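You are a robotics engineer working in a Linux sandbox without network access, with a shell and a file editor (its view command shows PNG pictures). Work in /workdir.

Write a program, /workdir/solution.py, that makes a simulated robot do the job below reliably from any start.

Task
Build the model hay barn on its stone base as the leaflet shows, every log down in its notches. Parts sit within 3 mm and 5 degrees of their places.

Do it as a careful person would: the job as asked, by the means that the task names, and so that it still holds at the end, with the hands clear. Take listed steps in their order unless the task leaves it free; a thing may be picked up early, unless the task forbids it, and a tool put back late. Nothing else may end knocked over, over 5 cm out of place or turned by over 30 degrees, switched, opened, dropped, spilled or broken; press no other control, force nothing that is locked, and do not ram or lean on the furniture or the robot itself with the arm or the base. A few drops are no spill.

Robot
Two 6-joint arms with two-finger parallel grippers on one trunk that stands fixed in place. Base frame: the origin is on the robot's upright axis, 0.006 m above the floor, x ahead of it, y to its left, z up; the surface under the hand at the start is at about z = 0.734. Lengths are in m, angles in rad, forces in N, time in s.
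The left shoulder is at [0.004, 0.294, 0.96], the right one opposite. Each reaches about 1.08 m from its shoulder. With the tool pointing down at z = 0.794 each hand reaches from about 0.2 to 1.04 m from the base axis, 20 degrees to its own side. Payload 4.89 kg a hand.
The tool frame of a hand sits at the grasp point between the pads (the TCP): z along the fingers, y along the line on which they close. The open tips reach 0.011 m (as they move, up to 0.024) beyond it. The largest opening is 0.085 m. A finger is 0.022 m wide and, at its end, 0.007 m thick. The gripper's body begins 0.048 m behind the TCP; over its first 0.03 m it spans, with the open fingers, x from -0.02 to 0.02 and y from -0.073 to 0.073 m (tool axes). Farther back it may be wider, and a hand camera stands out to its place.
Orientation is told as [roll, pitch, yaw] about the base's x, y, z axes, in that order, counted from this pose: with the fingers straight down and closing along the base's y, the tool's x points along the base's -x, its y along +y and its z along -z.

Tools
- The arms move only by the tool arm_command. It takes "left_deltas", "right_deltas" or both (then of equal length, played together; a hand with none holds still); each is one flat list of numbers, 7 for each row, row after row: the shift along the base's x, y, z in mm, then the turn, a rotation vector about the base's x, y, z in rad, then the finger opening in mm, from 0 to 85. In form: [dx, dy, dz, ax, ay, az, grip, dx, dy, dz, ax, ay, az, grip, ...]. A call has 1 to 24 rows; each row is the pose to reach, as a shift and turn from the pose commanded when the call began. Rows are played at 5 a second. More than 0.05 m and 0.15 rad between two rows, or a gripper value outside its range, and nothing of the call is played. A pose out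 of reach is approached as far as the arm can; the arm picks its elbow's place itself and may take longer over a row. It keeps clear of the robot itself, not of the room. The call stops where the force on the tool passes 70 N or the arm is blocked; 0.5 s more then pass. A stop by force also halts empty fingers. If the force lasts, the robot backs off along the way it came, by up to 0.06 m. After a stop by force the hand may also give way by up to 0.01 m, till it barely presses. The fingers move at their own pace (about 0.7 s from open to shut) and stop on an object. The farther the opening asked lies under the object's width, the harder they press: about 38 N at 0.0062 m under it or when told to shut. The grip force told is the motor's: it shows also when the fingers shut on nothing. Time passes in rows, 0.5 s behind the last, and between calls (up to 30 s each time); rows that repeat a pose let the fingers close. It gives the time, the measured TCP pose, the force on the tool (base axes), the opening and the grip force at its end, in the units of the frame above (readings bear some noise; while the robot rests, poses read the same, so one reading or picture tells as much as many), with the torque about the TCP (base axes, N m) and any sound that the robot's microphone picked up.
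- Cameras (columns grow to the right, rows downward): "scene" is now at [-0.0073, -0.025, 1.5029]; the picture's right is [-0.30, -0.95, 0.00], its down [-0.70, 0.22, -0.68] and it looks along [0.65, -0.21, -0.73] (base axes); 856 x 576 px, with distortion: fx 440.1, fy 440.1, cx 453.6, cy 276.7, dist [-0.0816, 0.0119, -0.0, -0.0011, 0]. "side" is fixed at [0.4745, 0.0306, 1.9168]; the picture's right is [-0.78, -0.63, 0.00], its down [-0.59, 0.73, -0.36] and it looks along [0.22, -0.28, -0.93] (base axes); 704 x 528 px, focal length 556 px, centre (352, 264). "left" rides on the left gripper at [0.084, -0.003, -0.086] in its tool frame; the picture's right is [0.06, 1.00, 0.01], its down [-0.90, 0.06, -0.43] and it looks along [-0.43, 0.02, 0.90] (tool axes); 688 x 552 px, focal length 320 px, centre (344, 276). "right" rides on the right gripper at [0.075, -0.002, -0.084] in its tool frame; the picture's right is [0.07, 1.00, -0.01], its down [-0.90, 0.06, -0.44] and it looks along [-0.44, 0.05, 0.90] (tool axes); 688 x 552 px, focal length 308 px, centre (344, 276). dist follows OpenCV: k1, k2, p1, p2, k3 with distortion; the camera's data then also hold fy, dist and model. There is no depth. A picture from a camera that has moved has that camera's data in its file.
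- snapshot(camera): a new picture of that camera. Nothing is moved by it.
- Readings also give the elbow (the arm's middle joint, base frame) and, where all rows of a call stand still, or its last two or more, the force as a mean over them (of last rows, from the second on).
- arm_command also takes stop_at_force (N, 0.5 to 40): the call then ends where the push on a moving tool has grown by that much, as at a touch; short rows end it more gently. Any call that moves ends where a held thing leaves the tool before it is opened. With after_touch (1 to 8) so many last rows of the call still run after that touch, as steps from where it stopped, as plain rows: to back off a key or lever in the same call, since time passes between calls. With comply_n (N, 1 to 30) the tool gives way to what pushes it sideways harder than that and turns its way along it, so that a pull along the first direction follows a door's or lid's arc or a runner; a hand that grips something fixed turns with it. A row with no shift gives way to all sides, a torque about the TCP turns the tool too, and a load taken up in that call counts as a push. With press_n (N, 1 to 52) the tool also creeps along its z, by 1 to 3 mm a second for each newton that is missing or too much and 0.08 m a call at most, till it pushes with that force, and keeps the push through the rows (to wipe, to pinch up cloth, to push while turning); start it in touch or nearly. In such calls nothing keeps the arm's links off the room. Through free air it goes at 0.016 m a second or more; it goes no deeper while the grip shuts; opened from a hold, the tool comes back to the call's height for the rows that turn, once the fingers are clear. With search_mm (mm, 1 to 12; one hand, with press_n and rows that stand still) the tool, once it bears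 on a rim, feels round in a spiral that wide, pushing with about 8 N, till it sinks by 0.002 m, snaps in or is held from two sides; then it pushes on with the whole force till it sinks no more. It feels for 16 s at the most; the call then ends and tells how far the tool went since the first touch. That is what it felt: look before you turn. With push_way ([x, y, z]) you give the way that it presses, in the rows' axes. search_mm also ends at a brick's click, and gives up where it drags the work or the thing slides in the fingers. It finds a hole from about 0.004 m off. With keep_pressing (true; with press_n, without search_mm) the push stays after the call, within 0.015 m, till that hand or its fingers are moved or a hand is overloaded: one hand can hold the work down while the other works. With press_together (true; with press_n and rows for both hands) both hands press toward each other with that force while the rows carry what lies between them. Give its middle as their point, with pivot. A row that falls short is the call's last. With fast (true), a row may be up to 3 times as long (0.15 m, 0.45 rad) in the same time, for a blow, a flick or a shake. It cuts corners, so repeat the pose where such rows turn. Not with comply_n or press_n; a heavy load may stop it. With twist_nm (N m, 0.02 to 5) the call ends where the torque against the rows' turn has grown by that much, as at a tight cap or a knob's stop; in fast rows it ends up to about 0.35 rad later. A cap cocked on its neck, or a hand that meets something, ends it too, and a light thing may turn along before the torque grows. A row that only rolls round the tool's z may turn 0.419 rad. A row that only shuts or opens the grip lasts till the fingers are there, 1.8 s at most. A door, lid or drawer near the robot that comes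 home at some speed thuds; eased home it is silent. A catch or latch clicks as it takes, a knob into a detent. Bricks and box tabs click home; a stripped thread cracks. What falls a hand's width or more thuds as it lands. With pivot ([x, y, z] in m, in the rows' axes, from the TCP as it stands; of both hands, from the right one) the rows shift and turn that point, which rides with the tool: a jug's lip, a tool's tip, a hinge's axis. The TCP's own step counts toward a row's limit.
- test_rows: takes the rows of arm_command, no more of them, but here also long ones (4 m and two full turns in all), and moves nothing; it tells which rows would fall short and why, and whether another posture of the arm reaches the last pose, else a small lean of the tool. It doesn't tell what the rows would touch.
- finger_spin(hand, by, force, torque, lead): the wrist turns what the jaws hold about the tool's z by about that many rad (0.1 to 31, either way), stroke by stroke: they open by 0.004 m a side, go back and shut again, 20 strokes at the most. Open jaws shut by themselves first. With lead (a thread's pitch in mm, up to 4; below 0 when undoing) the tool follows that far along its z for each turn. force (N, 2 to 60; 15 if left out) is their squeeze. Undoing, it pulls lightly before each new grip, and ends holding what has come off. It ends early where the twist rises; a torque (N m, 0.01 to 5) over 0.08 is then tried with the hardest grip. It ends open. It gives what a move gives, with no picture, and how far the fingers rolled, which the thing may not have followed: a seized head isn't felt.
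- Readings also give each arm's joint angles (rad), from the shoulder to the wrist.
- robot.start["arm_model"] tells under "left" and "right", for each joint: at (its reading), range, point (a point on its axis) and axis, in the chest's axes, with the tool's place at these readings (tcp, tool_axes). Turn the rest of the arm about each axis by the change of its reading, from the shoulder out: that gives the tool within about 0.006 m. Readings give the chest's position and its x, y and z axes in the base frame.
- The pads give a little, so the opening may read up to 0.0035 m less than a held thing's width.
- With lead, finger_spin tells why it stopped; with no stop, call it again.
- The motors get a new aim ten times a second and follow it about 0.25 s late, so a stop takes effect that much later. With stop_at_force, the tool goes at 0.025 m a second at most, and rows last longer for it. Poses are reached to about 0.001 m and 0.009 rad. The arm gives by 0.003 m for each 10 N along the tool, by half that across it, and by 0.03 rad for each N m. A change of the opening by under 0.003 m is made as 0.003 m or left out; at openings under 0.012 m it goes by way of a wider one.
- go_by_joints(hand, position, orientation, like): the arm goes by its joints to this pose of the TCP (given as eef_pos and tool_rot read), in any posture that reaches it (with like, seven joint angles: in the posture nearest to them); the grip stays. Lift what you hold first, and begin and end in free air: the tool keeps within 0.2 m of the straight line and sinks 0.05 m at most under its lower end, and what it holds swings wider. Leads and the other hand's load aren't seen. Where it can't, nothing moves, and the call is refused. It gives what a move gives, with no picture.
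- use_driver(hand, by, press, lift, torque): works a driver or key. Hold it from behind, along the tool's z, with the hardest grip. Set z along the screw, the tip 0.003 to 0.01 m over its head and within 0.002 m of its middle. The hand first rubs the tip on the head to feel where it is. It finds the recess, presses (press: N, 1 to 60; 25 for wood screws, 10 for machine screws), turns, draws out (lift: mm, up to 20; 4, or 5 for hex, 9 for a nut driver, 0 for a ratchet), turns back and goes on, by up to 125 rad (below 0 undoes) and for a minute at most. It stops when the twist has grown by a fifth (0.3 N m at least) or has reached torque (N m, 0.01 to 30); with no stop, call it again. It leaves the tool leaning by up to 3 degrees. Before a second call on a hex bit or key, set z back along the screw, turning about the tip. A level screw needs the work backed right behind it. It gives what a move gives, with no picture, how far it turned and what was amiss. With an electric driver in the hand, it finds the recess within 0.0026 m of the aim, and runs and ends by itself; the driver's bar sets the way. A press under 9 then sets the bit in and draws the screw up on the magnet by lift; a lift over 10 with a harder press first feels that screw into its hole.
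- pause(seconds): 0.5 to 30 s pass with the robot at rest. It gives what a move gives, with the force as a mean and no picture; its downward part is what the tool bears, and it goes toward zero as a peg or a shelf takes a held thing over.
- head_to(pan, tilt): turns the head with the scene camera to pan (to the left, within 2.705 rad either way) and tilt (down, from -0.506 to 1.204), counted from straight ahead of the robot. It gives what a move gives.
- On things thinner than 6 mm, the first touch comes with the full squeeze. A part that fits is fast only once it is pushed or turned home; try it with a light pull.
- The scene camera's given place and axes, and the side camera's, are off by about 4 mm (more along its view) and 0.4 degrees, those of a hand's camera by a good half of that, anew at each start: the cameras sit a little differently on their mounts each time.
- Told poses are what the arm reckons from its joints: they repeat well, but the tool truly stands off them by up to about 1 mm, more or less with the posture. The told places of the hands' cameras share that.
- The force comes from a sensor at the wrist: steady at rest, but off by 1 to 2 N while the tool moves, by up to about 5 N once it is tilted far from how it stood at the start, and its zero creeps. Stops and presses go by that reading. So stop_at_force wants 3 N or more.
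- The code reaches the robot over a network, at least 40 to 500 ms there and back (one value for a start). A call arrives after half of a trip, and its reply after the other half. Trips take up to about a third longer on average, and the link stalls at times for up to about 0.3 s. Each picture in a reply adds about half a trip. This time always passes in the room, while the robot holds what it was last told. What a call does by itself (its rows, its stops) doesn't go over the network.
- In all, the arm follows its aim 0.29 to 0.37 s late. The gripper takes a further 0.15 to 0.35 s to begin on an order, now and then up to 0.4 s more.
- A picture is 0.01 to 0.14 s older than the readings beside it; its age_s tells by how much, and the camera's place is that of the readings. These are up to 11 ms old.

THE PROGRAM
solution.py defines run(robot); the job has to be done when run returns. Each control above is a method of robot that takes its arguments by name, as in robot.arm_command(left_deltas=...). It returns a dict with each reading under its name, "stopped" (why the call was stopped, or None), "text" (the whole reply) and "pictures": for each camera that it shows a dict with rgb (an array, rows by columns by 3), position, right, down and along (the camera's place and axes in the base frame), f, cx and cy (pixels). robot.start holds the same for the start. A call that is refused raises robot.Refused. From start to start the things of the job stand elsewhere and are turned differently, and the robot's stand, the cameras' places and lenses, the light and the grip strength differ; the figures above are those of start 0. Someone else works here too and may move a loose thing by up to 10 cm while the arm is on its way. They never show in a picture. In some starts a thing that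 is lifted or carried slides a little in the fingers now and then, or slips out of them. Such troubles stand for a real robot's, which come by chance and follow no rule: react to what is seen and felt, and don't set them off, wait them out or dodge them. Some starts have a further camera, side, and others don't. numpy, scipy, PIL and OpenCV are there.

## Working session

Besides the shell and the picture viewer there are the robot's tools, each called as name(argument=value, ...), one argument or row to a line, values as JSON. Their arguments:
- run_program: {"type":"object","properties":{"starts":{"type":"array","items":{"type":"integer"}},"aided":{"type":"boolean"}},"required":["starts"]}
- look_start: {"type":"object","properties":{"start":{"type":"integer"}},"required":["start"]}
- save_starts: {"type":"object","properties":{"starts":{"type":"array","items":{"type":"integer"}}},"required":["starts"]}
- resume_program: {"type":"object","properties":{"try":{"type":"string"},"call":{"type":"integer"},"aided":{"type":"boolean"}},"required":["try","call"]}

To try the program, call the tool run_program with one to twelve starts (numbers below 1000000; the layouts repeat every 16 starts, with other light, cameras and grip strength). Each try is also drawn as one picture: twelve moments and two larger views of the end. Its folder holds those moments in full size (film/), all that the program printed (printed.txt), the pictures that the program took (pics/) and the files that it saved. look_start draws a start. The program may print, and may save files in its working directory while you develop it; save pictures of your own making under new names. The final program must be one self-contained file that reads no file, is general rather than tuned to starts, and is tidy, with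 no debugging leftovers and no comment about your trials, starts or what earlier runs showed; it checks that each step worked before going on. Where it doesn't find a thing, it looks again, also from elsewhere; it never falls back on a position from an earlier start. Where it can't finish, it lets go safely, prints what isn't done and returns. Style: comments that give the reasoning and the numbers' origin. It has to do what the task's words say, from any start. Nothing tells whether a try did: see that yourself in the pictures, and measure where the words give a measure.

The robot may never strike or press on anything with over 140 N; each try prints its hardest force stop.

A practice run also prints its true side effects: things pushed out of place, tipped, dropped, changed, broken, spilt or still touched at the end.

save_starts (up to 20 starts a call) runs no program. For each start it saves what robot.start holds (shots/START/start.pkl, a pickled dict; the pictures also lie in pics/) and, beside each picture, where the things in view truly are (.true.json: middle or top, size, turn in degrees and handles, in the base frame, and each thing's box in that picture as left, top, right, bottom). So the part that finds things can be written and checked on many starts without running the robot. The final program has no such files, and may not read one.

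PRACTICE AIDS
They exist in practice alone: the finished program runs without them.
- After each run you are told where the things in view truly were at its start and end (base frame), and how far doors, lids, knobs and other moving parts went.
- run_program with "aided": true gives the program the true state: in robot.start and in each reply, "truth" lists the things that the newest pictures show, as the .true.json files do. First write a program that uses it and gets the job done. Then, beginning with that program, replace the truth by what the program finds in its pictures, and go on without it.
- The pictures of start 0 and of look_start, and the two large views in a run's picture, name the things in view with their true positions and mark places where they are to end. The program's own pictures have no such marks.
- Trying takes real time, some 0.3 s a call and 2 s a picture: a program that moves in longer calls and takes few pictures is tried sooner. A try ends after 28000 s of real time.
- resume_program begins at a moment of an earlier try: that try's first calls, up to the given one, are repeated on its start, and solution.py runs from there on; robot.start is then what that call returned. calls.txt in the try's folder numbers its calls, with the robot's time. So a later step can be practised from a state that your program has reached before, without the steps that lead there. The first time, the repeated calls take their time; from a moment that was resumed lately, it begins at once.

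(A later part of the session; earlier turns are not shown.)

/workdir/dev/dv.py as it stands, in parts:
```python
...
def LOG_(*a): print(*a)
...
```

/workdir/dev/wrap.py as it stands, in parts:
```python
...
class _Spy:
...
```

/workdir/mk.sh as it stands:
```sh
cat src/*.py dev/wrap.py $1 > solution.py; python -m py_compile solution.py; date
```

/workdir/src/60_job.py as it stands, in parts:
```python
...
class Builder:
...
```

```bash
        """Find out how things lie round a place, however they may have fallen."""
        arm, view = self.look_at(place)
        views, middle = [view], arm.aim
        for shift in (X, Y, -X, -Y):
            self.go(arm, arm.drawn_in(middle @ pose(45 * shift)))
            views.append(arm.look(self.table))
        self.table.sort_out(views, place)
        LOG_("studied", place, len(self.table.loose), len(self.table.built), [s.name for s in self.table.missing()])

    def see_part(self, view, part):
        """Measure a loose part from near.  Returns whether the picture bears it out."""
        shape, others, found = part.shape, self.planner.obstacles(part), []
        askew = self.table.is_askew(part)
        spread = (3, 3, 1.5, 0.05, 0.02, 0.03) if askew else (3, 3, 0.5, 0.003, 0.003, 0.03)
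        moves = grid((8, 1), (4, 1)) if askew else grid((36, 1), (14, 1), FIXED, FIXED, FIXED, (3 * DEG, DEG))
        frame = along(part.middle, part.T[:3, 0])
        # From afar a log on its side looks much like one that is the right way up.
        for roll in (0, np.pi / 2) if shape in LOGS else (0,):
            pieces = [(shape, inv(frame) @ part.T @ rolled(shape, roll))]
            T, support = fit([view], pieces, best_of(view, pieces, frame, moves, others), spread, others, reach=(4, 3, 2))
            found.append((support, T @ pieces[0][1]))
        support, T = max(found, key=lambda entry: entry[0])
        LOG_(" pick", askew, desc(inv(part.T) @ T), [round(entry[0], 2) for entry in found])
        if support > 0.62:
            part.T, part.grain = Part(shape, T).T, 0.0
        return support > 0.62

    def see_load(self, arm):
        """Measure how the part sits in the fingers, where it may have slid or swung.  Returns the picture."""
        (shape, held), others = arm.load, self.table.standing()
        view = arm.look(self.table)
        pads = pose(Z * (tip_reach(arm.width) - 8))
        pieces = [(shape, inv(pads) @ held)]
        slid = grid((12, 1), FIXED, (14, 2), FIXED, (12 * DEG, 2 * DEG))
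        crooked = grid(FIXED, FIXED, (14, 2), (28 * DEG, 4 * DEG), (36 * DEG, 3 * DEG))
        lengthwise = np.array([pose(shift * held[:3, 0]) for shift in range(-100, 101)])
        for moves, roll in (([slid], 0.01), ([crooked, lengthwise, crooked, slid], 0.05)):
            T = view.tool @ pads
            for batch in moves:
                T = best_of(view, pieces, T, batch, others)
            T, support = fit([view], pieces, T, (2, 0.5, 2, roll, 0.04, 0.01), others)
            LOG_("  held", desc(inv(held) @ inv(view.tool) @ T @ pieces[0][1]), round(support, 2), round(arm.width, 1))
            if support > 0.65:
                arm.load = shape, inv(view.tool) @ T @ pieces[0][1]
                return view
        arm.grip(0)
        self.check_load(arm)
        raise Setback(f"the {shape.name} can't be made out in the fingers")

    def see_barn(self, view, others):
        """Measure the base, and the uppermost parts, which may lean a little since the notches have
        play.  Returns the barn's pose as these parts tell it, and the shift that would set them upright."""
        table = self.table
        standing, upper = table.standing(), max(len(table.built) - 3, 0)
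        T = best_of(view, table.built, table.barn, grid((4, 1), (4, 1), FIXED, FIXED, FIXED, (DEG, DEG)), others)
        top, support = fit([view], table.built[upper:], T, (2, 2, 0.7, 0.001, 0.001, 0.02), standing[:upper] + others)
        base, base_support = fit([view], table.built[:1], table.barn, (1.5, 1.5, 0.5, 0.001, 0.001, 0.01),
                                 standing[1:] + others, reach=(4, 3, 2))
        in_sight = len(view.edges(BASE, base, standing[1:] + others)[0]) > 80
        LOG_("  base", desc(inv(table.barn) @ base)[[0, 1, 2, 5]], round(base_support, 2), in_sight, "lean", desc(inv(base) @ top)[[0, 1, 2, 5]], round(support, 2))
        if support < 0.5:
            raise Setback("the barn doesn't look as it should", table.barn[:3, 3])
        if not in_sight or base_support < 0.6:
            return top, np.zeros(3)
        table.barn = level(base)
        return top, (base - top)[:3, 3] * (1, 1, 0)

    # ---- taking a part

    def close_on(self, arm, goal, grasp, shape):
        """Go the last bit to the goal and shut the fingers, or else come back."""
        start = arm.aim
        if arm.move(goal, step=5, stop_at_force=TOUCH + 1):
            arm.grip(0)
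            LOG_("  gripped", arm.reply["clock"], round(arm.width, 1), arm.force)
            # The pads give by up to 3.5 mm.
            if arm.width > BOARD_TOP / 2 and abs(arm.width - grasp.width) < 5:
                self.grasps[arm] = grasp
                return
            arm.grip(max(grasp.opening, min(arm.width + 6, 85)))
        arm.move(start, step=10)
        self.planner.failed.append(goal)
        raise Setback(f"the fingers didn't get hold of the {shape.name}", goal[:3, 3])

    def pick(self, move):
        arm, grasp, table, shape = move.arm, move.grasp, self.table, move.part.shape
        planned = move.start @ grasp.tool
        hover, obstacles = backed_off(planned, HOVER), self.planner.obstacles(move.part)
        # Wide open, the fingers hide less of the part.
        wide = max(grasp.opening, 70 if self.planner.is_clear(arm, hover, 70, obstacles, 4) else 0)
        self.travel(arm, hover, wide)
        view = arm.look(table)
        if not self.see_part(view, move.part):
            table.loose.remove(move.part)
            table.observe(view)
            self.planner.failed.append(planned)
            moved = not table.missing() and not any(move.part.overlaps(part) for part in table.loose)
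            table.loose = [part for part in table.loose if not move.part.overlaps(part)]
            raise Setback(f"the {shape.name} doesn't lie as it did", None if moved else move.part.middle)
        table.observe(view)
        goal = min(alike(shape, move.part.T), key=lambda T: norm(turn_between(T, move.start))) @ grasp.tool
        if norm(turn_between(goal, planned)) > 10 * DEG or not arm.reaches(goal, -4) or not self.planner.is_clear(
                arm, goal, grasp.opening, self.planner.obstacles(move.part), 0.5):
            raise Setback(f"the {shape.name} needs another grasp")
        arm.move(backed_off(goal, HOVER - 8), opening=grasp.opening)
        self.close_on(arm, goal, grasp, shape)
        table.loose = [part for part in table.loose if part is not move.part]
        arm.load = shape, inv(grasp.tool)
        arm.move(arm.drawn_in(raised(goal, HOVER)), step=15)
        self.check_load(arm)
        self.see_load(arm)

    def hand_over(self, giver):
        """Pass a part that was taken by its side or back to the other hand.  Returns that arm."""
        taker, shape, opening = self.planner.other(giver), giver.load[0], self.grasps[giver].opening
        plan = self.planner.meeting(giver, giver.load, opening)
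        if plan is None:
            raise Setback(f"the {shape.name} can't be passed on as it is held")
        grasp, taking, T = plan
        LOG_(" hand over", grasp.params, desc(T))
        self.travel(giver, T @ inv(giver.load[1]))
        self.go(taker, T @ taking @ pose(-Z * HOVER), grasp.opening)
        self.see_load(giver)
        goal = giver.tool @ giver.load[1] @ taking
        if too_close(hand_shape(opening), giver.tool, hand_shape(grasp.opening), goal, 2):
            raise Setback(f"the {shape.name} has slid too far to be passed on")
        taker.move(goal @ pose(-Z * 35), step=10)
        self.close_on(taker, goal, grasp, shape)
        giver.grip(opening)
        giver.load, taker.load = None, (shape, inv(taking))
        giver.move(giver.aim @ pose(-Z * HOVER), step=10)
        self.park(giver)
        self.see_load(taker)
        return taker

    # ---- putting it down

    def lower(self, arm, goal, way):
        """Come down along `way` till the part bears, slowly over the last bit."""
        near, beyond = pose(-14 * way) @ goal, pose(2.5 * way) @ goal
        arm.play(arm.line(arm.aim, near, 4) + arm.line(near, beyond, 1.5), stop_at_force=TOUCH)
        self.check_load(arm)

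    def let_go(self, arm, distance):
        arm.grip(self.grasps[arm].opening)
        arm.load = None
        arm.settle()
        arm.move(arm.drawn_in(backed_off(arm.aim, distance)), step=10)

    def set_down(self, arm):
        shape, held = arm.load
        spot = self.planner.free_spot(arm, self.grasps[arm].face)
        if spot is None:
            raise Setback(f"there is no room to set the {shape.name} down")
        self.travel(arm, raised(spot @ inv(held), HOVER))
        try:
            self.see_load(arm)
        except Setback:
            # The table is then found by touch alone.
            if not arm.load:
                raise
        self.lower(arm, spot @ inv(arm.load[1]), -Z)
        LOG_("  put", desc(spot), desc(inv(spot) @ arm.tool @ arm.load[1]), arm.force)
        self.let_go(arm, HOVER)
        part = Part(shape, spot)
        if not self.see_part(arm.look(self.table), part):
            raise Setback(f"the {shape.name} didn't stay as it was set down", part.middle)
        self.table.loose.append(part)

    def seat(self, move):
        arm, table, shape = move.arm, self.table, move.part.shape
        inner, top, down = inv(table.barn) @ move.end, table.barn, -(table.barn @ move.seat)[:3, 2]

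        def tool_at(height):
            return pose(-height * down) @ top @ inner @ inv(arm.load[1])

        def too_high():
            return off_place(shape, arm.tool @ arm.load[1], top @ inner)[2]

        self.travel(arm, arm.drawn_in(tool_at(OVER_SEAT)))
        for attempts_left in (2, 1, 0):
            view = self.see_load(arm)
            top, upright = self.see_barn(view, [(shape, view.tool @ arm.load[1])])
            if not (arm.reaches(tool_at(0), -8) and self.planner.is_clear(
                    arm, tool_at(0), move.grasp.opening, self.planner.obstacles(), 0)):
                raise Setback(f"the {shape.name} has slid too far in the fingers")
            self.lower(arm, tool_at(0), down)
            LOG_("  down", desc(inv(top @ inner) @ arm.tool @ arm.load[1]), arm.force)
            if too_high() > 2.5:
                # It may only have slid down in the fingers on the way.
                self.see_load(arm)
            if 2.5 < too_high() < 2 * NOTCH_DEPTH and shape is not PANEL:
                # Caught on a notch's bevel: pushed gently and free to give way, it slides in.
                arm.play([arm.aim] * 8, press_n=8, comply_n=1, push_way=down.tolist())
                arm.settle()
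                self.check_load(arm)
                LOG_("  push", desc(inv(top @ inner) @ arm.tool @ arm.load[1]), arm.force)
            # One that is well inside its notches drops the rest of the way when it is let go.
            if too_high() < (2.8 if attempts_left else 1.5 * NOTCH_DEPTH):
                break
            arm.move(tool_at(OVER_SEAT), step=10)
        else:
            raise Setback(f"the {shape.name} doesn't go down", table.barn[:3, 3])
        # With the part still in hand, the walls under it are set upright.
        shift = (tool_at(0)[:3, 3] + upright - arm.tool[:3, 3]) * (1, 1, 0)
        if shape is not PANEL and norm(shift) > 0.6:
            arm.play([pose(shift.clip(-2, 2)) @ arm.aim] * 2)
        self.let_go(arm, OVER_SEAT)
        self.tries[id(move.seat)] += 1
        self.check_seat(arm.look(table), shape, move.seat)

    def check_seat(self, view, shape, seat):
        """Count a part as built if the picture shows it in its seat, else as loose."""
        table = self.table
        top, upright = self.see_barn(view, [(shape, table.barn @ seat)])
        T = best_of(view, [(shape, SAME)], top @ seat, grid((8, 1), (2, 1)), table.standing())
        T, support = fit([view], [(shape, SAME)], T, (2, 2, 3, 0.02, 0.04, 0.02), table.standing(), reach=(6, 3, 2))
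        error = off_place(shape, T, pose(upright) @ top @ seat).max()
        LOG_("  done", desc(inv(pose(upright) @ top @ seat) @ T), round(support, 2), round(error, 1))
        if support < 0.62:
            raise Setback(f"the {shape.name} isn't in its seat", table.barn[:3, 3])
        # Laying it a third time wouldn't better a part that is just within the task's measure.
        if error > (IN_PLACE if self.tries[id(seat)] < 2 else 3):
            table.loose.append(Part(shape, T))
            raise Setback(f"the {shape.name} is {error:.1f} mm off its place")
        table.built.append((shape, seat))

    # ---- the whole barn

    def work(self):
        """Do the most pressing thing.  Returns whether there is more to do."""
        table = self.table
        loaded = [arm for arm in self.arms if arm.load]
        if loaded:
            self.set_down(loaded[0])
        elif self.doubts:
            place = self.doubts.pop()
            if norm(place - table.barn[:3, 3]) < 5:
                self.find_barn()
            self.study(place)
        elif table.next_step() is None:
            return False
        else:
            self.take_stock()
            if table.missing():
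                self.study(table.barn[:3, 3])
            move = self.planner.next_move()
            if move is None:
                return False
            LOG_(move.part.shape.name, move.arm.side, move.grasp.params, move.start[:2, 3].round(), "seat" if move.seat is not None else "table", move.arm.reply["clock"])
            self.pick(move)
            if move.seat is not None:
                self.seat(move)
            else:
                self.set_down(self.hand_over(move.arm) if move.grasp.face else move.arm)
        return True

    def build(self):
        for _ in range(PATIENCE):
            try:
                if not self.work():
                    return
            except Setback as setback:
                print(setback)
                self.doubts += [] if setback.place is None else [setback.place]


def run(robot):
    builder = Builder(robot)
    builder.survey()
    builder.build()
    for arm in builder.arms:
        builder.park(arm)
    print("built", len(builder.table.built) - 1)
''')
sub(G,'''def unit(v):
    return v / (norm(v, axis=-1, keepdims=True) + 1e-12)
''','''def unit(v):
    return v / (norm(v, axis=-1, keepdims=True) + 1e-12)


def along(place, direction):
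    """The pose at this place with x along this direction and y level."""
    T, across = pose(place), unit(np.cross(Z, direction))
    T[:3, :3] = np.column_stack([direction, across, np.cross(direction, across)])
    return T


def level(T):
    return along(T[:3, 3], unit(T[:3, 0] * (1, 1, 0)))
''')
between(T,"    across = unit(np.cross(Z, axis))","    pieces, tried =",'''    # The points lie on the side that faces the camera, so the part's middle is behind them.
    frame = along(middle + axis * ends.mean() + 9 * unit(middle - views[0].eye), axis)
''')
sub(T,'''    # The points lie on the side that faces the camera, so the part's middle is behind them.
    frame[:3, 3] += 9 * unit(middle - views[0].eye)
''','')
sub(T,"    def level(self, picture):","    def align(self, picture):")
sub(J,"self.table.level(picture)","self.table.align(picture)")
sub(V,'''        if len(index):
            points = apply(inner, shape.points[index])
            pixels = view.project(points @ poses[:, :3, :3].transpose(0, 2, 1) + poses[:, None, :3, 3])
            across = sample(du, pixels) * normals[:, :1] + sample(dv, pixels) * normals[:, 1:]
            score += (np.tanh(norm(across, axis=2)) * view.shows(pixels)).sum(1)
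''','''        points = apply(inner, shape.points[index])
        for first in range(0, len(poses) if len(index) else 0, 2000):
            batch = poses[first:first + 2000]
            pixels = view.project(points @ batch[:, :3, :3].transpose(0, 2, 1) + batch[:, None, :3, 3])
            across = sample(du, pixels) * normals[:, :1] + sample(dv, pixels) * normals[:, 1:]
            score[first:first + 2000] += (np.tanh(norm(across, axis=2)) * view.shows(pixels)).sum(1)
''')
E
cat > dev/plan.py <<'E'
exec(open('/workdir/dev/dv.py').read())
class Fake:
    def __init__(s): s.start=pickle.load(open('/workdir/shots/0/start.pkl','rb'))
    def snapshot(s,camera): return s.start
arms=[Arm(Fake(),h) for h in ('left','right')]
def load(k):
    d=pickle.load(open(f'/workdir/dev/lay/{k}.pkl','rb'));tb=Table.__new__(Table)
    d['backdrop'][0]=d['backdrop'][0]-7.5*X
    tb.top,tb.low,tb.high,tb.barn=d['top'],d['low'],d['high'],d['barn'];tb.backdrop=Shape('b',[Convex(c) for c in d['backdrop']],10.);tb.built=[(BASE,SAME)]
    tb.loose=[Part(SH[n],T,1) for n,T in d['loose']];return tb
def simulate(tb,ways=True):
    pl=Planner(tb,arms);out=[]
    for a in arms: a.aim=a.rest;a.load=None
    def go(a,T,op,park=True):
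        o=pl.other(a)
        if park and norm(o.aim-o.rest)>1: go(o,o.rest,o.width,False)
        if ways:
            w=pl.way(a,T,op)
            if w is None: out.append('**NOWAY**')
            elif max(norm((A-B)[:3,3]) for A,B in zip([a.aim]+w,w))>50 or max(norm(turn_between(A,B)) for A,B in zip([a.aim]+w,w))>.15: out.append('**ROW**')
        a.aim=T;a.width=op
    for n in range(40):
        if tb.next_step() is None: break
        t=time.time();m=pl.next_move();t=time.time()-t
        if m is None:
            shape,seats=tb.next_step()
            out.append(f'**FAIL {shape.name} seatings={len(pl.seatings(shape))} {[desc(p.T).round().tolist() for p in tb.loose if p.shape is shape]}**');break
        a,g,sh=m.arm,m.grasp,m.part.shape
        go(a,backed_off(m.start@g.tool,HOVER),g.opening);tb.loose.remove(m.part);a.load=sh,inv(g.tool);a.width=g.width
        out.append(sh.name[0]+a.side[0].upper()+('' if g.params==(0,0,0,0) else '(%d,%d,%d,%d)'%g.params)+('>' if m.seat is None else '')+(f'[{t:.0f}s]' if t>3 else ''))
        if g.face:
            g2,taking,T=pl.meeting(a,a.load,g.opening);b=pl.other(a);out[-1]+='H(%d,%d,%d,%d)'%g2.params+str((T[:3,3]-Z*tb.height).round())
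            go(a,T@g.tool,g.width);go(b,T@taking@pose(-Z*HOVER),g2.opening,False);b.aim=T@taking;a.aim=a.aim@pose(-Z*HOVER);a.load=None;b.load=sh,inv(taking);b.width=g2.width;a,g=b,g2
        if m.seat is None:
            S=pl.free_spot(a,0);go(a,raised(S@inv(a.load[1]),HOVER),g.width);tb.loose.append(Part(sh,S,1))
        else:
            tilt=np.degrees(np.arccos(min(1,m.end[:3,2]@(tb.barn@m.seat)[:3,2])));out[-1]+=f'/{tilt:.0f}' if tilt>1 else ''
            go(a,pose(25*(tb.barn@m.seat)[:3,2])@m.end@g.tool,g.width);tb.built.append((sh,m.seat))
        a.load=None;a.width=g.opening
    return ' '.join(out)
if __name__=='__main__':
    for k in map(int,sys.argv[1:]) if sys.argv[1:] else range(16):
        t=time.time();print(k,simulate(load(k)),round(time.time()-t,1),flush=True)
E
export OMP_NUM_THREADS=1; (python dev/plan.py 0 1 2 3 4 5 6 7 > /tmp/a.txt 2>&1 & python dev/plan.py 8 9 10 11 12 13 14 15 > /tmp/b.txt 2>&1; wait); cat /tmp/a.txt /tmp/b.txt
```

```text
0 sR sR lL lL sR sR lR lR sR sR lR lR gR gL lR(0,0,0,-10)> lR rR rL(0,0,-8,0) 17.9
1 sR sR lL lL sR sR lR lL sR(0,0,-24,0) sR(0,9,40,0)> sR lR lR gL gL lR rL rL(0,0,-32,0) 16.4
2 sR sR lR lR sR sR lR lR sR sR lR lR gR gL lR rR rL(0,0,-16,0) 13.0
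3 sR sR lL lL sR sL lR lR sR sR(0,-18,-8,0) lR lR gL gL lR(0,0,0,-10)> lR rR rL 15.9
4 sR sR lR lR sR sR lR lR sR sR(0,60,32,0)> sR lR lR gL gL(0,0,-16,0) lR rR rL(0,0,-24,0) 10.7
5 sL sR lL lR sL sR lR lR(0,0,-8,0) sR sR(0,0,-32,0) lL lL(0,-20,-24,0) gL gL(0,0,-24,0) lR(0,0,-32,0) rL(0,28,32,-10)> rL rL(0,0,-24,-26)> rL(0,0,48,0)/14 12.3
6 sR sR lR lL sR sR(0,-9,0,0) lR lL sR sR(0,0,0,10)> sR lL lR gL gL lR rR(0,0,-16,0) rL(0,0,-16,18)> rL 17.8
7 sR sR lR lL sR sR lR lR sR sR(0,0,-16,0) lR lR gL gL lR(0,0,-8,0) rR rL(0,0,-8,0) 14.0
8 sL sR lR lR sR sR(0,-9,0,0) lR lR sR sR(0,0,-8,0) lR lR gL gL(0,0,-8,0) lR rR rL(0,0,-32,0) 14.3
9 sR sL lR lL sR sL lR lR sR sR lR lR gL gL lR rR rL(0,0,-24,-10)> rL 17.7
10 sL sL lR lL sL sL lL lR sR sR(0,0,-16,0) lR lR gR gL lR(0,0,-16,0) rL rL 15.1
11 sL sL lR lR sR sR lR lL sR(0,0,-8,0) sR(0,0,-8,0) lR lR(0,0,-24,0) gL gL lR(0,-40,-16,0)> lR rR rL(0,0,-24,0) 14.9
12 sL sR lR lR sR sR lL lR sR sR lL lR(0,-40,-8,0) gL gL(0,0,-8,0) lR(0,0,48,0)> lR rR(0,0,-8,0) rL(0,0,-32,10)> rL 13.5
13 sR sL lR lR sR sR lR lR sR sR(0,0,-8,0) lR lR(0,40,16,0)> lR gL gR lR rR rL(0,0,-24,0)> rR 13.4
14 sL sR lR lR sR sR lR lR sR sR lR lR gL gL lR rR rL(0,0,-16,0) 15.1
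15 sR sR lR lR sR sR lR lR sR sR(0,-18,-16,0) lR(0,0,-8,0) lL(0,0,-8,0) gL(0,0,-8,0) gR(0,0,-24,0) lR(0,0,0,-10)> lR rR(0,0,-16,0) rL(0,0,-32,0)> rR(0,0,-32,0) 11.0
```

```bash
cd /workdir && cat > dev/slip.py <<'E'

# dev only: opens the fingers part way through some carries
_g0=_Spy.__getattr__;_S=dict(rng=None,arm=None,n=0)
_go=Builder.go
def _go2(self,arm,goal,opening=None):
    if _S['rng'] is None:_S['rng']=np.random.default_rng(int(abs(self.robot.start['left_eef_pos'][1])*1e4)+SEED)
    _S['arm']=(arm,self.table) if arm.load and _S['rng'].random()<PSLIP and _S['n']<NSLIP else None
    try: return _go(self,arm,goal,opening)
    finally:_S['arm']=None
Builder.go=_go2
def _g1(s,k):
    f=_g0(s,k)
    if k!='arm_command' or not _S['arm']: return f
    def g(**kw):
        arm,tb=_S['arm'];key=arm.side+'_deltas';rows=np.reshape(kw[key],(-1,7));_S['arm']=None;_S['n']+=1
        k=int(_S['rng'].integers(int(len(rows)*LATE),max(len(rows)-2,int(len(rows)*LATE)+1)));rows=rows[:k+3];rows[k:,6]=min(arm.width+25,85)
        f(**{key:rows.ravel().tolist()});d=f(**{key:[0]*7*2});d['stopped']='forced';LOG_('FORCED',k);return d
    return g
_Spy.__getattr__=_g1
SEED,PSLIP,NSLIP,LATE=0,0.4,8,0.3
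E
sh mk.sh
```

```text
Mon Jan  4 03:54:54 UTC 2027
```

run_program(
  starts=[5,15,3,4],
)

```text
start 5: the program ran to its end; ended at 1004 s after 416 calls; force stops 0; side effects: none; picture: runs/011_start5/film.png
truly, at the start (base frame, m): barn base middle [0.848, -0.06, 0.753], turned -86.0 degrees; short log middle [0.823, 0.112, 0.748], turned -163.0 degrees; short log middle [0.743, -0.509, 0.748], turned 65.0 degrees; long log middle [0.676, 0.019, 0.748], turned -73.0 degrees; long log middle [0.765, -0.258, 0.748], turned 1.0 degrees; short log middle [1.07, -0.456, 0.748], turned 9.0 degrees; short log middle [0.945, -0.42, 0.748], turned 106.0 degrees; long log middle [0.791, -0.342, 0.748], turned -9.0 degrees; long log middle [0.841, 0.253, 0.748], turned -8.0 degrees; short log middle [0.831, 0.211, 0.748], turned 173.0 degrees; short log middle [0.895, -0.612, 0.748], turned -170.0 degrees; long log middle [0.866, 0.443, 0.748], turned -168.0 degrees; long log middle [0.781, -0.409, 0.748], turned 1.0 degrees; long log middle [1.089, -0.514, 0.748], turned -176.0 degrees; gable middle [0.848, 0.31, 0.759], turned -4.0 degrees; roof panel middle [1.09, 0.338, 0.747], turned -122.0 degrees
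truly, at the end (base frame, m): barn base middle [0.847, -0.06, 0.753], turned -86.0 degrees; short log middle [0.843, 0.005, 0.792], turned -176.0 degrees; short log middle [0.851, -0.127, 0.792], turned 4.0 degrees; long log middle [0.803, -0.064, 0.78], turned -86.0 degrees; long log middle [0.891, -0.058, 0.78], turned 94.0 degrees; short log middle [0.843, 0.005, 0.814], turned 4.0 degrees; short log middle [0.851, -0.126, 0.769], turned -176.0 degrees; long log middle [0.803, -0.063, 0.803], turned 94.0 degrees; long log middle [0.804, -0.063, 0.826], turned -86.0 degrees; short log middle [0.843, 0.005, 0.769], turned -176.0 degrees; short log middle [0.852, -0.127, 0.814], turned -176.0 degrees; long log middle [0.892, -0.057, 0.826], turned 94.0 degrees; long log middle [0.891, -0.058, 0.803], turned 94.0 degrees; long log middle [0.848, -0.06, 0.871], turned -86.0 degrees; gable middle [0.843, 0.006, 0.848], turned 4.0 degrees; roof panel middle [1.1, 0.333, 0.747], turned -120.0 degrees
the short log doesn't lie as it did
the fingers didn't get hold of the roof panel
built 16

start 15: the program ran to its end; ended at 1157 s after 447 calls; force stops 0; side effects: none; picture: runs/011_start15/film.png
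truly, at the start (base frame, m): barn base middle [0.812, -0.164, 0.764], turned -102.0 degrees; short log middle [0.794, -0.709, 0.759], turned 81.0 degrees; short log middle [0.692, -0.69, 0.759], turned 79.0 degrees; long log middle [0.703, -0.517, 0.759], turned -168.0 degrees; long log middle [0.719, -0.414, 0.759], turned -5.0 degrees; short log middle [0.838, -0.385, 0.759], turned 170.0 degrees; short log middle [0.798, -0.584, 0.759], turned -26.0 degrees; long log middle [0.941, -0.682, 0.759], turned 69.0 degrees; long log middle [0.974, -0.551, 0.759], turned 173.0 degrees; short log middle [1.025, -0.462, 0.759], turned -21.0 degrees; short log middle [0.706, 0.087, 0.759], turned -16.0 degrees; long log middle [0.935, 0.347, 0.759], turned -179.0 degrees; long log middle [0.758, 0.021, 0.759], turned 0.0 degrees; long log middle [0.64, -0.116, 0.759], turned 64.0 degrees; gable middle [0.793, 0.157, 0.77], turned -8.0 degrees; roof panel middle [1.05, 0.137, 0.758], turned 157.0 degrees
truly, at the end (base frame, m): barn base middle [0.812, -0.164, 0.764], turned -102.0 degrees; short log middle [0.797, -0.228, 0.826], turned 167.0 degrees; short log middle [0.827, -0.1, 0.803], turned 167.0 degrees; long log middle [0.855, -0.174, 0.815], turned -103.0 degrees; long log middle [0.769, -0.154, 0.815], turned 77.0 degrees; short log middle [0.798, -0.228, 0.781], turned 167.0 degrees; short log middle [0.798, -0.229, 0.803], turned -13.0 degrees; long log middle [0.812, -0.164, 0.882], turned -103.0 degrees; long log middle [0.855, -0.174, 0.837], turned -103.0 degrees; short log middle [0.827, -0.1, 0.826], turned -13.0 degrees; short log middle [0.826, -0.1, 0.781], turned -12.0 degrees; long log middle [0.769, -0.154, 0.837], turned 77.0 degrees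; long log middle [0.855, -0.174, 0.792], turned 77.0 degrees; long log middle [0.769, -0.155, 0.792], turned 77.0 degrees; gable middle [0.827, -0.1, 0.86], turned -13.0 degrees; roof panel middle [0.864, -0.177, 0.876], turned -103.0 degrees
the short log doesn't lie as it did
a long log slipped out
a long log slipped out
a roof panel slipped out
built 17

start 3: the program ran to its end; ended at 674 s after 329 calls; force stops 0; side effects: none; picture: runs/011_start3/film.png
truly, at the start (base frame, m): barn base middle [0.696, -0.103, 0.748], turned -82.0 degrees; short log middle [0.963, -0.359, 0.743], turned 154.0 degrees; short log middle [0.642, -0.361, 0.743], turned 10.0 degrees; long log middle [0.701, -0.449, 0.743], turned 155.0 degrees; long log middle [0.73, 0.109, 0.743], turned 1.0 degrees; short log middle [0.694, 0.063, 0.743], turned 5.0 degrees; short log middle [0.605, -0.626, 0.743], turned -64.0 degrees; long log middle [0.563, -0.501, 0.743], turned 174.0 degrees; long log middle [0.676, 0.151, 0.743], turned -173.0 degrees; short log middle [0.706, 0.209, 0.743], turned 172.0 degrees; short log middle [0.699, -0.292, 0.743], turned 12.0 degrees; long log middle [0.752, -0.593, 0.743], turned -135.0 degrees; long log middle [0.969, -0.534, 0.743], turned 88.0 degrees; long log middle [0.872, -0.484, 0.743], turned 93.0 degrees; gable middle [0.668, 0.282, 0.754], turned 16.0 degrees; roof panel middle [0.889, 0.135, 0.742], turned -95.0 degrees
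truly, at the end (base frame, m): barn base middle [0.696, -0.103, 0.748], turned -82.0 degrees; short log middle [0.685, -0.037, 0.81], turned -171.0 degrees; short log middle [0.706, -0.168, 0.787], turned 8.0 degrees; long log middle [0.652, -0.109, 0.799], turned -81.0 degrees; long log middle [0.74, -0.096, 0.776], turned -82.0 degrees; short log middle [0.687, -0.037, 0.765], turned 8.0 degrees; short log middle [0.705, -0.168, 0.81], turned 9.0 degrees; long log middle [0.739, -0.096, 0.799], turned -82.0 degrees; long log middle [0.653, -0.109, 0.776], turned 98.0 degrees; short log middle [0.686, -0.038, 0.787], turned -172.0 degrees; short log middle [0.706, -0.168, 0.765], turned 8.0 degrees; long log middle [0.652, -0.109, 0.821], turned -81.0 degrees; long log middle [0.695, -0.103, 0.866], turned 99.0 degrees; long log middle [0.739, -0.095, 0.821], turned -81.0 degrees; gable middle [0.685, -0.037, 0.844], turned 9.0 degrees; roof panel middle [0.645, -0.112, 0.861], turned -82.0 degrees
a long log slipped out
a long log slipped out
built 17

start 4: the program ran to its end; ended at 668 s after 283 calls; force stops 0; side effects: none; picture: runs/011_start4/film.png
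truly, at the start (base frame, m): barn base middle [0.699, -0.225, 0.749], turned 12.0 degrees; short log middle [0.539, -0.451, 0.744], turned 72.0 degrees; short log middle [0.745, -0.762, 0.744], turned -20.0 degrees; long log middle [0.758, -0.493, 0.744], turned 0.0 degrees; long log middle [0.738, 0.006, 0.744], turned 7.0 degrees; short log middle [0.883, -0.612, 0.744], turned 8.0 degrees; short log middle [0.904, -0.548, 0.744], turned 10.0 degrees; long log middle [0.892, -0.408, 0.744], turned -17.0 degrees; long log middle [0.655, -0.637, 0.744], turned 11.0 degrees; short log middle [1.014, -0.697, 0.744], turned 105.0 degrees; short log middle [0.707, -0.56, 0.744], turned 8.0 degrees; long log middle [0.764, 0.058, 0.744], turned 0.0 degrees; long log middle [0.772, 0.102, 0.744], turned -4.0 degrees; long log middle [0.82, -0.042, 0.744], turned 4.0 degrees; gable middle [0.798, 0.212, 0.755], turned -8.0 degrees; roof panel middle [1.012, 0.096, 0.743], turned -26.0 degrees
truly, at the end (base frame, m): barn base middle [0.699, -0.225, 0.749], turned 12.0 degrees; short log middle [0.635, -0.238, 0.766], turned 102.0 degrees; short log middle [0.635, -0.238, 0.811], turned -78.0 degrees; long log middle [0.708, -0.267, 0.8], turned 12.0 degrees; long log middle [0.69, -0.181, 0.8], turned 12.0 degrees; short log middle [0.635, -0.238, 0.788], turned -78.0 degrees; short log middle [0.764, -0.21, 0.788], turned -78.0 degrees; long log middle [0.708, -0.267, 0.777], turned 12.0 degrees; long log middle [0.7, -0.225, 0.867], turned 12.0 degrees; short log middle [0.764, -0.21, 0.811], turned 102.0 degrees; short log middle [0.764, -0.211, 0.766], turned -78.0 degrees; long log middle [0.691, -0.181, 0.822], turned 12.0 degrees; long log middle [0.709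, -0.267, 0.822], turned 12.0 degrees; long log middle [0.69, -0.181, 0.777], turned 12.0 degrees; gable middle [0.636, -0.238, 0.845], turned -78.0 degrees; roof panel middle [0.689, -0.172, 0.861], turned 12.0 degrees
built 17
```

```bash
cd /workdir; cat > dev/lg.sh <<'E'
# lg.sh run  -> log without views and gaps
grep -v "\[view\| gap " runs/$1/log.txt | sed 's/  */ /g; s/np.float64//g; s/np.float32//g; s/array//g' | cut -c1-${2:-150}
E
sh dev/lg.sh 011_start5 | tail -42; cat runs/011_*/log.txt | grep " gap " | tr -d '[]' | awk '{for(i=2;i<=7;i++){a=($i<0?-$i:$i); if(a>0.75)c[i]++; s[i]+=a}; n++} END{for(i=2;i<=7;i++) printf "%.2f/%d ", s[i]/n, c[i]; print n}'; for s in 5 15 3 4; do grep -c stock runs/011_start$s/log.txt; grep cpu runs/011_start$s/log.txt; done
```

```text
 base [-0.2 -0.1 -0.1 0. ] 0.78 True lean [-0.1 -0.2 -0.4 0.5] 0.91
 done [ 0.6 -0. -0.4 -0. -0.2 -0. ] 0.94 0.6
stock [1091.3 338.9 745.9] 3 3 []
stock [1004.8 2.6 745.7] 3 3 []
stock [1089.3 -514.7 747.9] 3 3 []
long log right (0, 0, -32, 0) [1089. -515.] seat 835.8
 pick False [-0.2 0.5 0.6 -0. -0. 0. ] [0.94, 0.68]
 gripped 847.8 22.0 [ 0.1 -0.2 0.8]
 held [ 0.1 -0. 0.6 -0.2 -0.2 -0.1] 0.74 22.0
 held [ 0.1 0. -0. 0. -0.1 -0. ] 0.83 22.0
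 base [-0. -0. 0. -0.] 0.0 False lean [0.2 0.3 0.8 0.2] 0.89
 down [ 0. -0.6 0.1 -0. 0.1 -0.2] [0.3 0. 2.5]
 base [-0. -0. 0. -0.] 0.0 False lean [0.1 0.3 0.7 0.2] 0.9
 done [ 0. -0.1 0.2 -0.1 0. -0.2] 0.84 0.3
stock [1091.3 338.9 745.9] 2 2 []
stock [1004.8 2.6 745.7] 2 2 []
roof panel left (0, 14, 48, -10) [1005. 3.] table 881.0
 pick False [ 1.8 2. -0.4 0. -0. -0.3] [0.87]
 gripped 895.5 12.3 [-1.6 -3.6 4.7]
 held [ -6.7 -2.6 -14.7 0.2 2.2 -0.2] 0.67 12.0
 held [-2.2 -0.1 0.6 -0.2 -1.1 0.1] 0.55 12.0
 held [-1.6 -0.2 -0.7 -0. 0.1 -0. ] 0.61 12.0
 put [ 819.9 155.9 737. 0. 0. -167.6] [-0.9 -0.2 -2.2 -0.1 0.2 0.1] [ 0.5 0.7 -1.6]
 pick False [ 7.2 -1.3 -0.9 -0. -0.1 -0.1] [0.89]
stock [1091.3 338.9 745.9] 1 2 []
roof panel left (0, 0, 0, 0) [813. 156.] seat 931.1
 pick False [-2.8 -0.5 -0.8 0.1 0. 0.1] [0.93]
 gripped 944.2 12.0 [0.2 0.4 1.3]
 held [ 0.7 0. -0.3 -0. -0.2 0.1] 0.89 12.0
 held [-0.5 -0. 0. -0. -0.1 0. ] 0.96 12.0
 base [-0. -0. 0. -0.] 0.0 False lean [-1.1 0.1 -0.2 0.3] 0.94
 down [ 0.3 -0.1 -1.2 -0.1 -0.1 -0.3] [0.6 0.5 0.6]
 base [-1.7 1. -0.1 -0.2] 0.94 False lean [ 0.8 -1. -0.3 0.5] 0.91
 done [-0.6 0. -0.9 0. 0.1 -0.4] 0.88 1.1
stock [1091.3 338.9 745.9] 1 1 []
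roof panel left (0, 0, -24, -26) [1091. 339.] table 964.6
 pick False [ 1.2 0.8 -0.9 -0.1 0. -0.2] [0.74]
 gripped 977.7 0.0 [0.1 1.3 2.5]
!! the fingers didn't get hold of the roof panel
studied [1082.1 338.2 776.4] 1 17 []
!! built 16
cpu 63.78710524700001
0.30/31 0.28/27 0.35/53 0.12/0 0.12/0 0.12/0 713
56
cpu 63.78710524700001
35
cpu 79.55509315799999
7
cpu 68.62938159400001
9
cpu 50.895768609
```

```bash
cd /workdir && sh dev/lg.sh 011_start15 | grep -E "^stock|studied|stray|drop at|!!|table |put" ; sh dev/lg.sh 011_start3 | grep -E "studied|stray|drop at|!!|table |put|lean" | tail -24
```

```text
stock [892.3 214.6 765. ] 17 17 []
stock [761.7 121.2 765.3] 16 17 []
stock [1050.6 136.5 757.9] 12 17 []
stock [ 640.5 -116.3 759.6] 12 17 []
stock [ 902.4 -289.1 759.2] 11 17 []
stock [ 739.6 -505.4 759.6] 9 17 []
stock [ 983.1 -565.9 759.8] 6 17 []
stock [1025.5 -462. 759.7] 3 17 []
stock [ 691.7 -690.4 759.8] 2 17 []
!! the short log doesn't lie as it did
stock [1050.7 136.9 758. ] 1 17 []
stock [1050.7 136.9 758. ] 1 16 []
stock [1050.7 136.9 758. ] 1 15 []
stock [1050.7 136.9 758. ] 1 14 []
stock [1050.7 136.9 758. ] 1 13 []
stock [1050.7 136.9 758. ] 1 12 []
stock [1050.7 136.9 758. ] 1 11 []
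drop at [ 718.6 -414.5 836.9 179.8 0.1 174.8] barn [-264.7 37. 86.4 179.8 0.1 97.3]
!! a long log slipped out
 stray 3440 1.01 ('long log', ([ 723.7, -365.5, 748.3, 0.7, -0.5, -3.6]), 0.89)
studied [ 718.6 -414.5 820.2] 11 7 []
stock [1051.8 137. 757.1] 1 11 []
stock [1051.8 137. 757.1] 1 10 []
drop at [ 751. -410.4 836.6 179.9 0.3 -146.5] barn [-253.6 7.4 87.1 179.9 0.3 136.1]
!! a long log slipped out
 stray 3726 0.97 ('long log', ([ 720.4, -476.1, 747.2, -0.2, -0.4, 18.9]), 0.81)
studied [ 751.2 -410.2 820.4] 10 8 []
stock [1052.9 137.9 756.8] 1 10 []
stock [1052.9 137.9 756.8] 1 9 []
stock [1052.9 137.9 756.8] 1 8 []
short log right (0, np.int64(-18), -16, -10) [1028. -462.] table 593.2
 put [ 918. -396. 748.8 0. 0. -20.3] [ 0.4 -0.1 0.7 -0.2 0.1 0. ] [-0.1 2.1 1. ]
stock [1052.9 137.9 756.8] 1 7 [([ 966.4, -190.1, 748.8])]
stock [1054.8 227.1 748.8] 1 7 [([ 984.8, -139.7, 748.8])]
stock [817.5 235.4 748.8] 1 7 [([ 967. , -189.3, 748.8])]
stock [572.6 243.9 748.8] 1 7 []
stock [1044.5 -67.7 748.8] 1 8 []
stock [1052.9 137.9 756.8] 1 7 []
stock [1052.9 137.9 756.8] 1 6 []
stock [1052.9 137.9 756.8] 1 5 []
stock [1052.9 137.9 756.8] 1 4 []
stock [1052.9 137.9 756.8] 1 3 []
long log right (0, 0, 0, -10) [ 941. -683.] table 873.5
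 put [ 949.6 -637.3 748.8 0. 0. 128.5] [-0. -0.4 0.7 0.3 0.1 -0.3] [0.2 1.1 1. ]
stock [1052.9 137.9 756.8] 1 3 []
stock [1052.9 137.9 756.8] 1 2 []
drop at [ 966.7 -196.2 843.7 -180. 15.8 -107.5] barn [ 2.8 -156.8 94. 180. 15.8 175.1]
!! a roof panel slipped out
 stray 9866 0.45 ('roof panel', ([ 968.4, -192.2, 747.1, 0.3, -0.6, 72.6]), 0.85)
studied [ 968. -191.9 818.6] 2 16 []
stock [1051.6 137.9 757. ] 1 2 []
stock [1051.6 137.9 757. ] 1 1 []
roof panel left (0, 0, -32, 0) [1052. 138.] table 1080.4
 put [893.4 45.1 748.8 0. 0. -22.7] [-0.4 -0.5 -1.4 -0.2 -0.1 0.1] [ 3.2 -0.1 2.2]
!! built 17
 base [-0. -0.4 0. -0. ] 0.84 True lean [ 0.1 0.8 -0.2 0.6] 0.92
 base [ 0.2 -0. 0.1 0. ] 0.9 True lean [ 0.3 0.5 -0.6 0.7] 0.94
 base [ 0.2 0.3 0.4 -0.2] 0.81 True lean [ 0.3 0.5 -1.5 0.6] 0.8
 base [ 0. -0.1 -0.1 0.3] 0.79 True lean [ 0.4 0.7 -1.7 0.4] 0.82
 base [ 1.2 0.1 -0.6 -0.2] 0.8 True lean [-0.8 0.3 -1.2 0.6] 0.89
 base [ 0. -0. 0.7 -0. ] 0.77 True lean [ 0. 0.2 -1.9 0.6] 0.87
long log right (0, 20, -32, 0) [ 968. -534.] table 393.9
 put [ 944.3 -509.5 732.3 0. 0. -92.4] [ 0.2 0.6 -0.2 0.1 -0.4 0.2] [-0.3 0.3 0.5]
drop at [ 840.2 -336.9 820.7 179.6 -0.1 165.8] barn [-252.8 -110.9 86.6 179.6 -0.1 67.9]
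!! a long log slipped out
 stray 3546 1.0 ('long log', ([ 903.4, -331.6, 743.1, 89.7, 0.3, -45.1]), 0.89)
studied [ 840.6 -336.8 803. ] 3 15 []
long log right (1, 0, 0, 0) [ 903. -332.] table 504.5
drop at [441.6 21.9 834.3 160.6 31.3 56.1] barn [157.1 235. 100.2 160.6 31.3 -41.7]
!! a long log slipped out
 stray 4277 0.98 ('long log', ([491.3, -35.1, 732. , 0.4, 0.1, 38.4]), 0.83)
studied [460.7 40.5 800.3] 3 15 []
 base [-1.9 0.2 -0.6 0.1] 0.88 False lean [1.2 0.3 0.3 0.8] 0.85
 base [-1.7 0.1 -0.9 0.2] 0.85 True lean [0.8 0.4 0.1 0.6] 0.93
 base [ 0.9 0.1 0. -0.2] 0.82 False lean [-0.1 0.3 0.3 0.8] 0.93
 base [-0.3 0.5 -0. 0.2] 0.77 False lean [1. 0.7 0.4 0.4] 0.83
 base [ 0.3 -0.1 -0. 0.3] 0.59 False lean [-1.5 0.2 -1.2 0.2] 0.7
 base [ 0.4 -0.1 -0.1 0.3] 0.57 True lean [-1.5 1. -0.7 0. ] 0.61
!! built 17
```

```bash
cd /workdir && grep -n -B6 -A8 "press_n\|drag" runs/005_start16/solution.py runs/007_start0/solution.py | grep -v "^--" | tail -50 | cut -d- -f3- | cut -c1-190; grep -n -B3 -A6 "918. *-396\. " runs/011_start15/log.txt | cut -c1-120;  grep -n -B22 "966.4" runs/011_start15/log.txt | grep -v gap | cut -c1-120
```

```text
        for a in (.003,.003,.003,-.005,-.005):
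            err(R,R.move(R=Rot.from_rotvec([0,0,a]).as_matrix()@R.R),f'yaw{a}')
    R.move([.5,-.5,1.0],rpy(0,0,0))
    L.move([.80,.10,.86],rpy(0,-.3,0),g=0)
    L.move([.875,.068,.772]);d=L.move([.875,.068,.75],step=.0015,stop_at_force=3)
    err(L,rows(L,[[0,0,-1.5]]*2),'press')

    L.move(L.p+[0,0,.08]);L.move([.84,.05,.83],rpy(0,0,0),g=85)
    L.move([.90,.0,.81],rpy(0,-.6,1.67));snap(robot,'left','roofend')
    L.move([.88,.07,.81],rpy(0,-.6,.1));snap(robot,'left','roofside')
    L.move([.85,.07,.85],rpy(0,0,0));L.move([.87,.07,.83],rpy(0,0,1.67));snap(robot,'left','rooftop')
    L.move([.5,.4,1.05],rpy(0,0,0))
    c=np.array([.599,-.148])
    for i,(yaw,pit) in enumerate(((-2.2,0),(-.785,0),(-.785,.5),(.785,-.5),(.785,0),(2.355,0),(2.355,.5))):
        R.move([*c,.86],rpy(0,pit,yaw));rows(R,[[0,0,0]]);snap(robot,'right',f'cal{i}')
        B2,s2=fit([v],[(BASE,I4)],B,[3,3,3,.003,.003,.02],others=[(SHORT,T)],reach=(6,3,2));print('H',desc(G@H),round(s1,2),'B',desc(inv(B)@B2),round(s2,2));B=B2
        seat=B@inner;tgt=seat@pose((off[0],off[1],0),Z*off[2])@inv(H)
        R.move(raised(tgt,9))
        ok=R.move(raised(tgt,-3),step=1,stop_at_force=4)
        print('  off',off,ok,desc(inv(seat)@R.tool@H),R.force,R.reply['clock'])
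        if (inv(seat)@R.tool@H)[2,3]>2:
runs/007_start0/solution.py:592:            R.play([R.aim]*8,press_n=8,comply_n=1);R.aim=R.tool
            print('  comply',desc(inv(seat)@R.tool@H),R.force,R.reply['clock'],R.reply['stopped'])
        if (inv(seat)@R.tool@H)[2,3]>2:
runs/007_start0/solution.py:595:            R.play([R.aim]*4,press_n=8,search_mm=4);R.aim=R.tool
            print('  search',desc(inv(seat)@R.tool@H),R.force,R.reply['clock'],R.reply['text'][:400])
        R.move(raised(R.aim,12))
    R.move(seat@inv(H));R.grip(32);R.move(raised(R.aim,40));v=R.look()
    T,s1=fit([v],[(SHORT,I4)],seat,[2,2,2,.02,.05,.03],others=[(BASE,B)]);print(desc(inv(seat)@T),s1)
330-      gap [-0.2  0.2  0.5  0.  -0.1 -0.1]
331-      [view 75 right]
332-  held [-0.6 -0.6  0.3 -1.7  0.2  0.3] 0.84 22.8
333:  put [ 918.  -396.   748.8    0.     0.   -20.3] [ 0.4 -0.1  0.7 -0.2  0.1  0. ] [-0.1  2.1  1. ]
334-      gap [-0.1 -0.1  0.1  0.2  0.1 -0.1]
335-      [view 76 right]
336- pick False [ 0.1 -0.8  0.3 -0.   0.  -0.1] [0.83, 0.79]
337-      gap [ 0.   0.  -0.4 -0.3 -0.1  0.1]
338-      gap [ 0.4 -0.3  0.5  0.1 -0.1  0.5]
339-      [view 77 left]
318-stock [1052.9  137.9  756.8] 1 8 []
319-short log right (0, np.int64(-18), -16, -10) [1028. -462.] table 593.2
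322-      [view 73 right]
323- pick False [0.2 0.3 0.6 0.1 0.2 0. ] [0.73, 0.67]
326-  gripped 618.0 22.8 [-0.3  1.9  0.9]
328-      [view 74 right]
329-  held [-0.3 -0.3  1.3 -0.9  0.1  0.4] 0.67 22.8
331-      [view 75 right]
332-  held [-0.6 -0.6  0.3 -1.7  0.2  0.3] 0.84 22.8
333-  put [ 918.  -396.   748.8    0.     0.   -20.3] [ 0.4 -0.1  0.7 -0.2  0.1  0. ] [-0.1  2.1  1. ]
335-      [view 76 right]
336- pick False [ 0.1 -0.8  0.3 -0.   0.  -0.1] [0.83, 0.79]
339-      [view 77 left]
340:stock [1052.9  137.9  756.8] 1 7 [array([ 966.4, -190.1,  748.8])]
```

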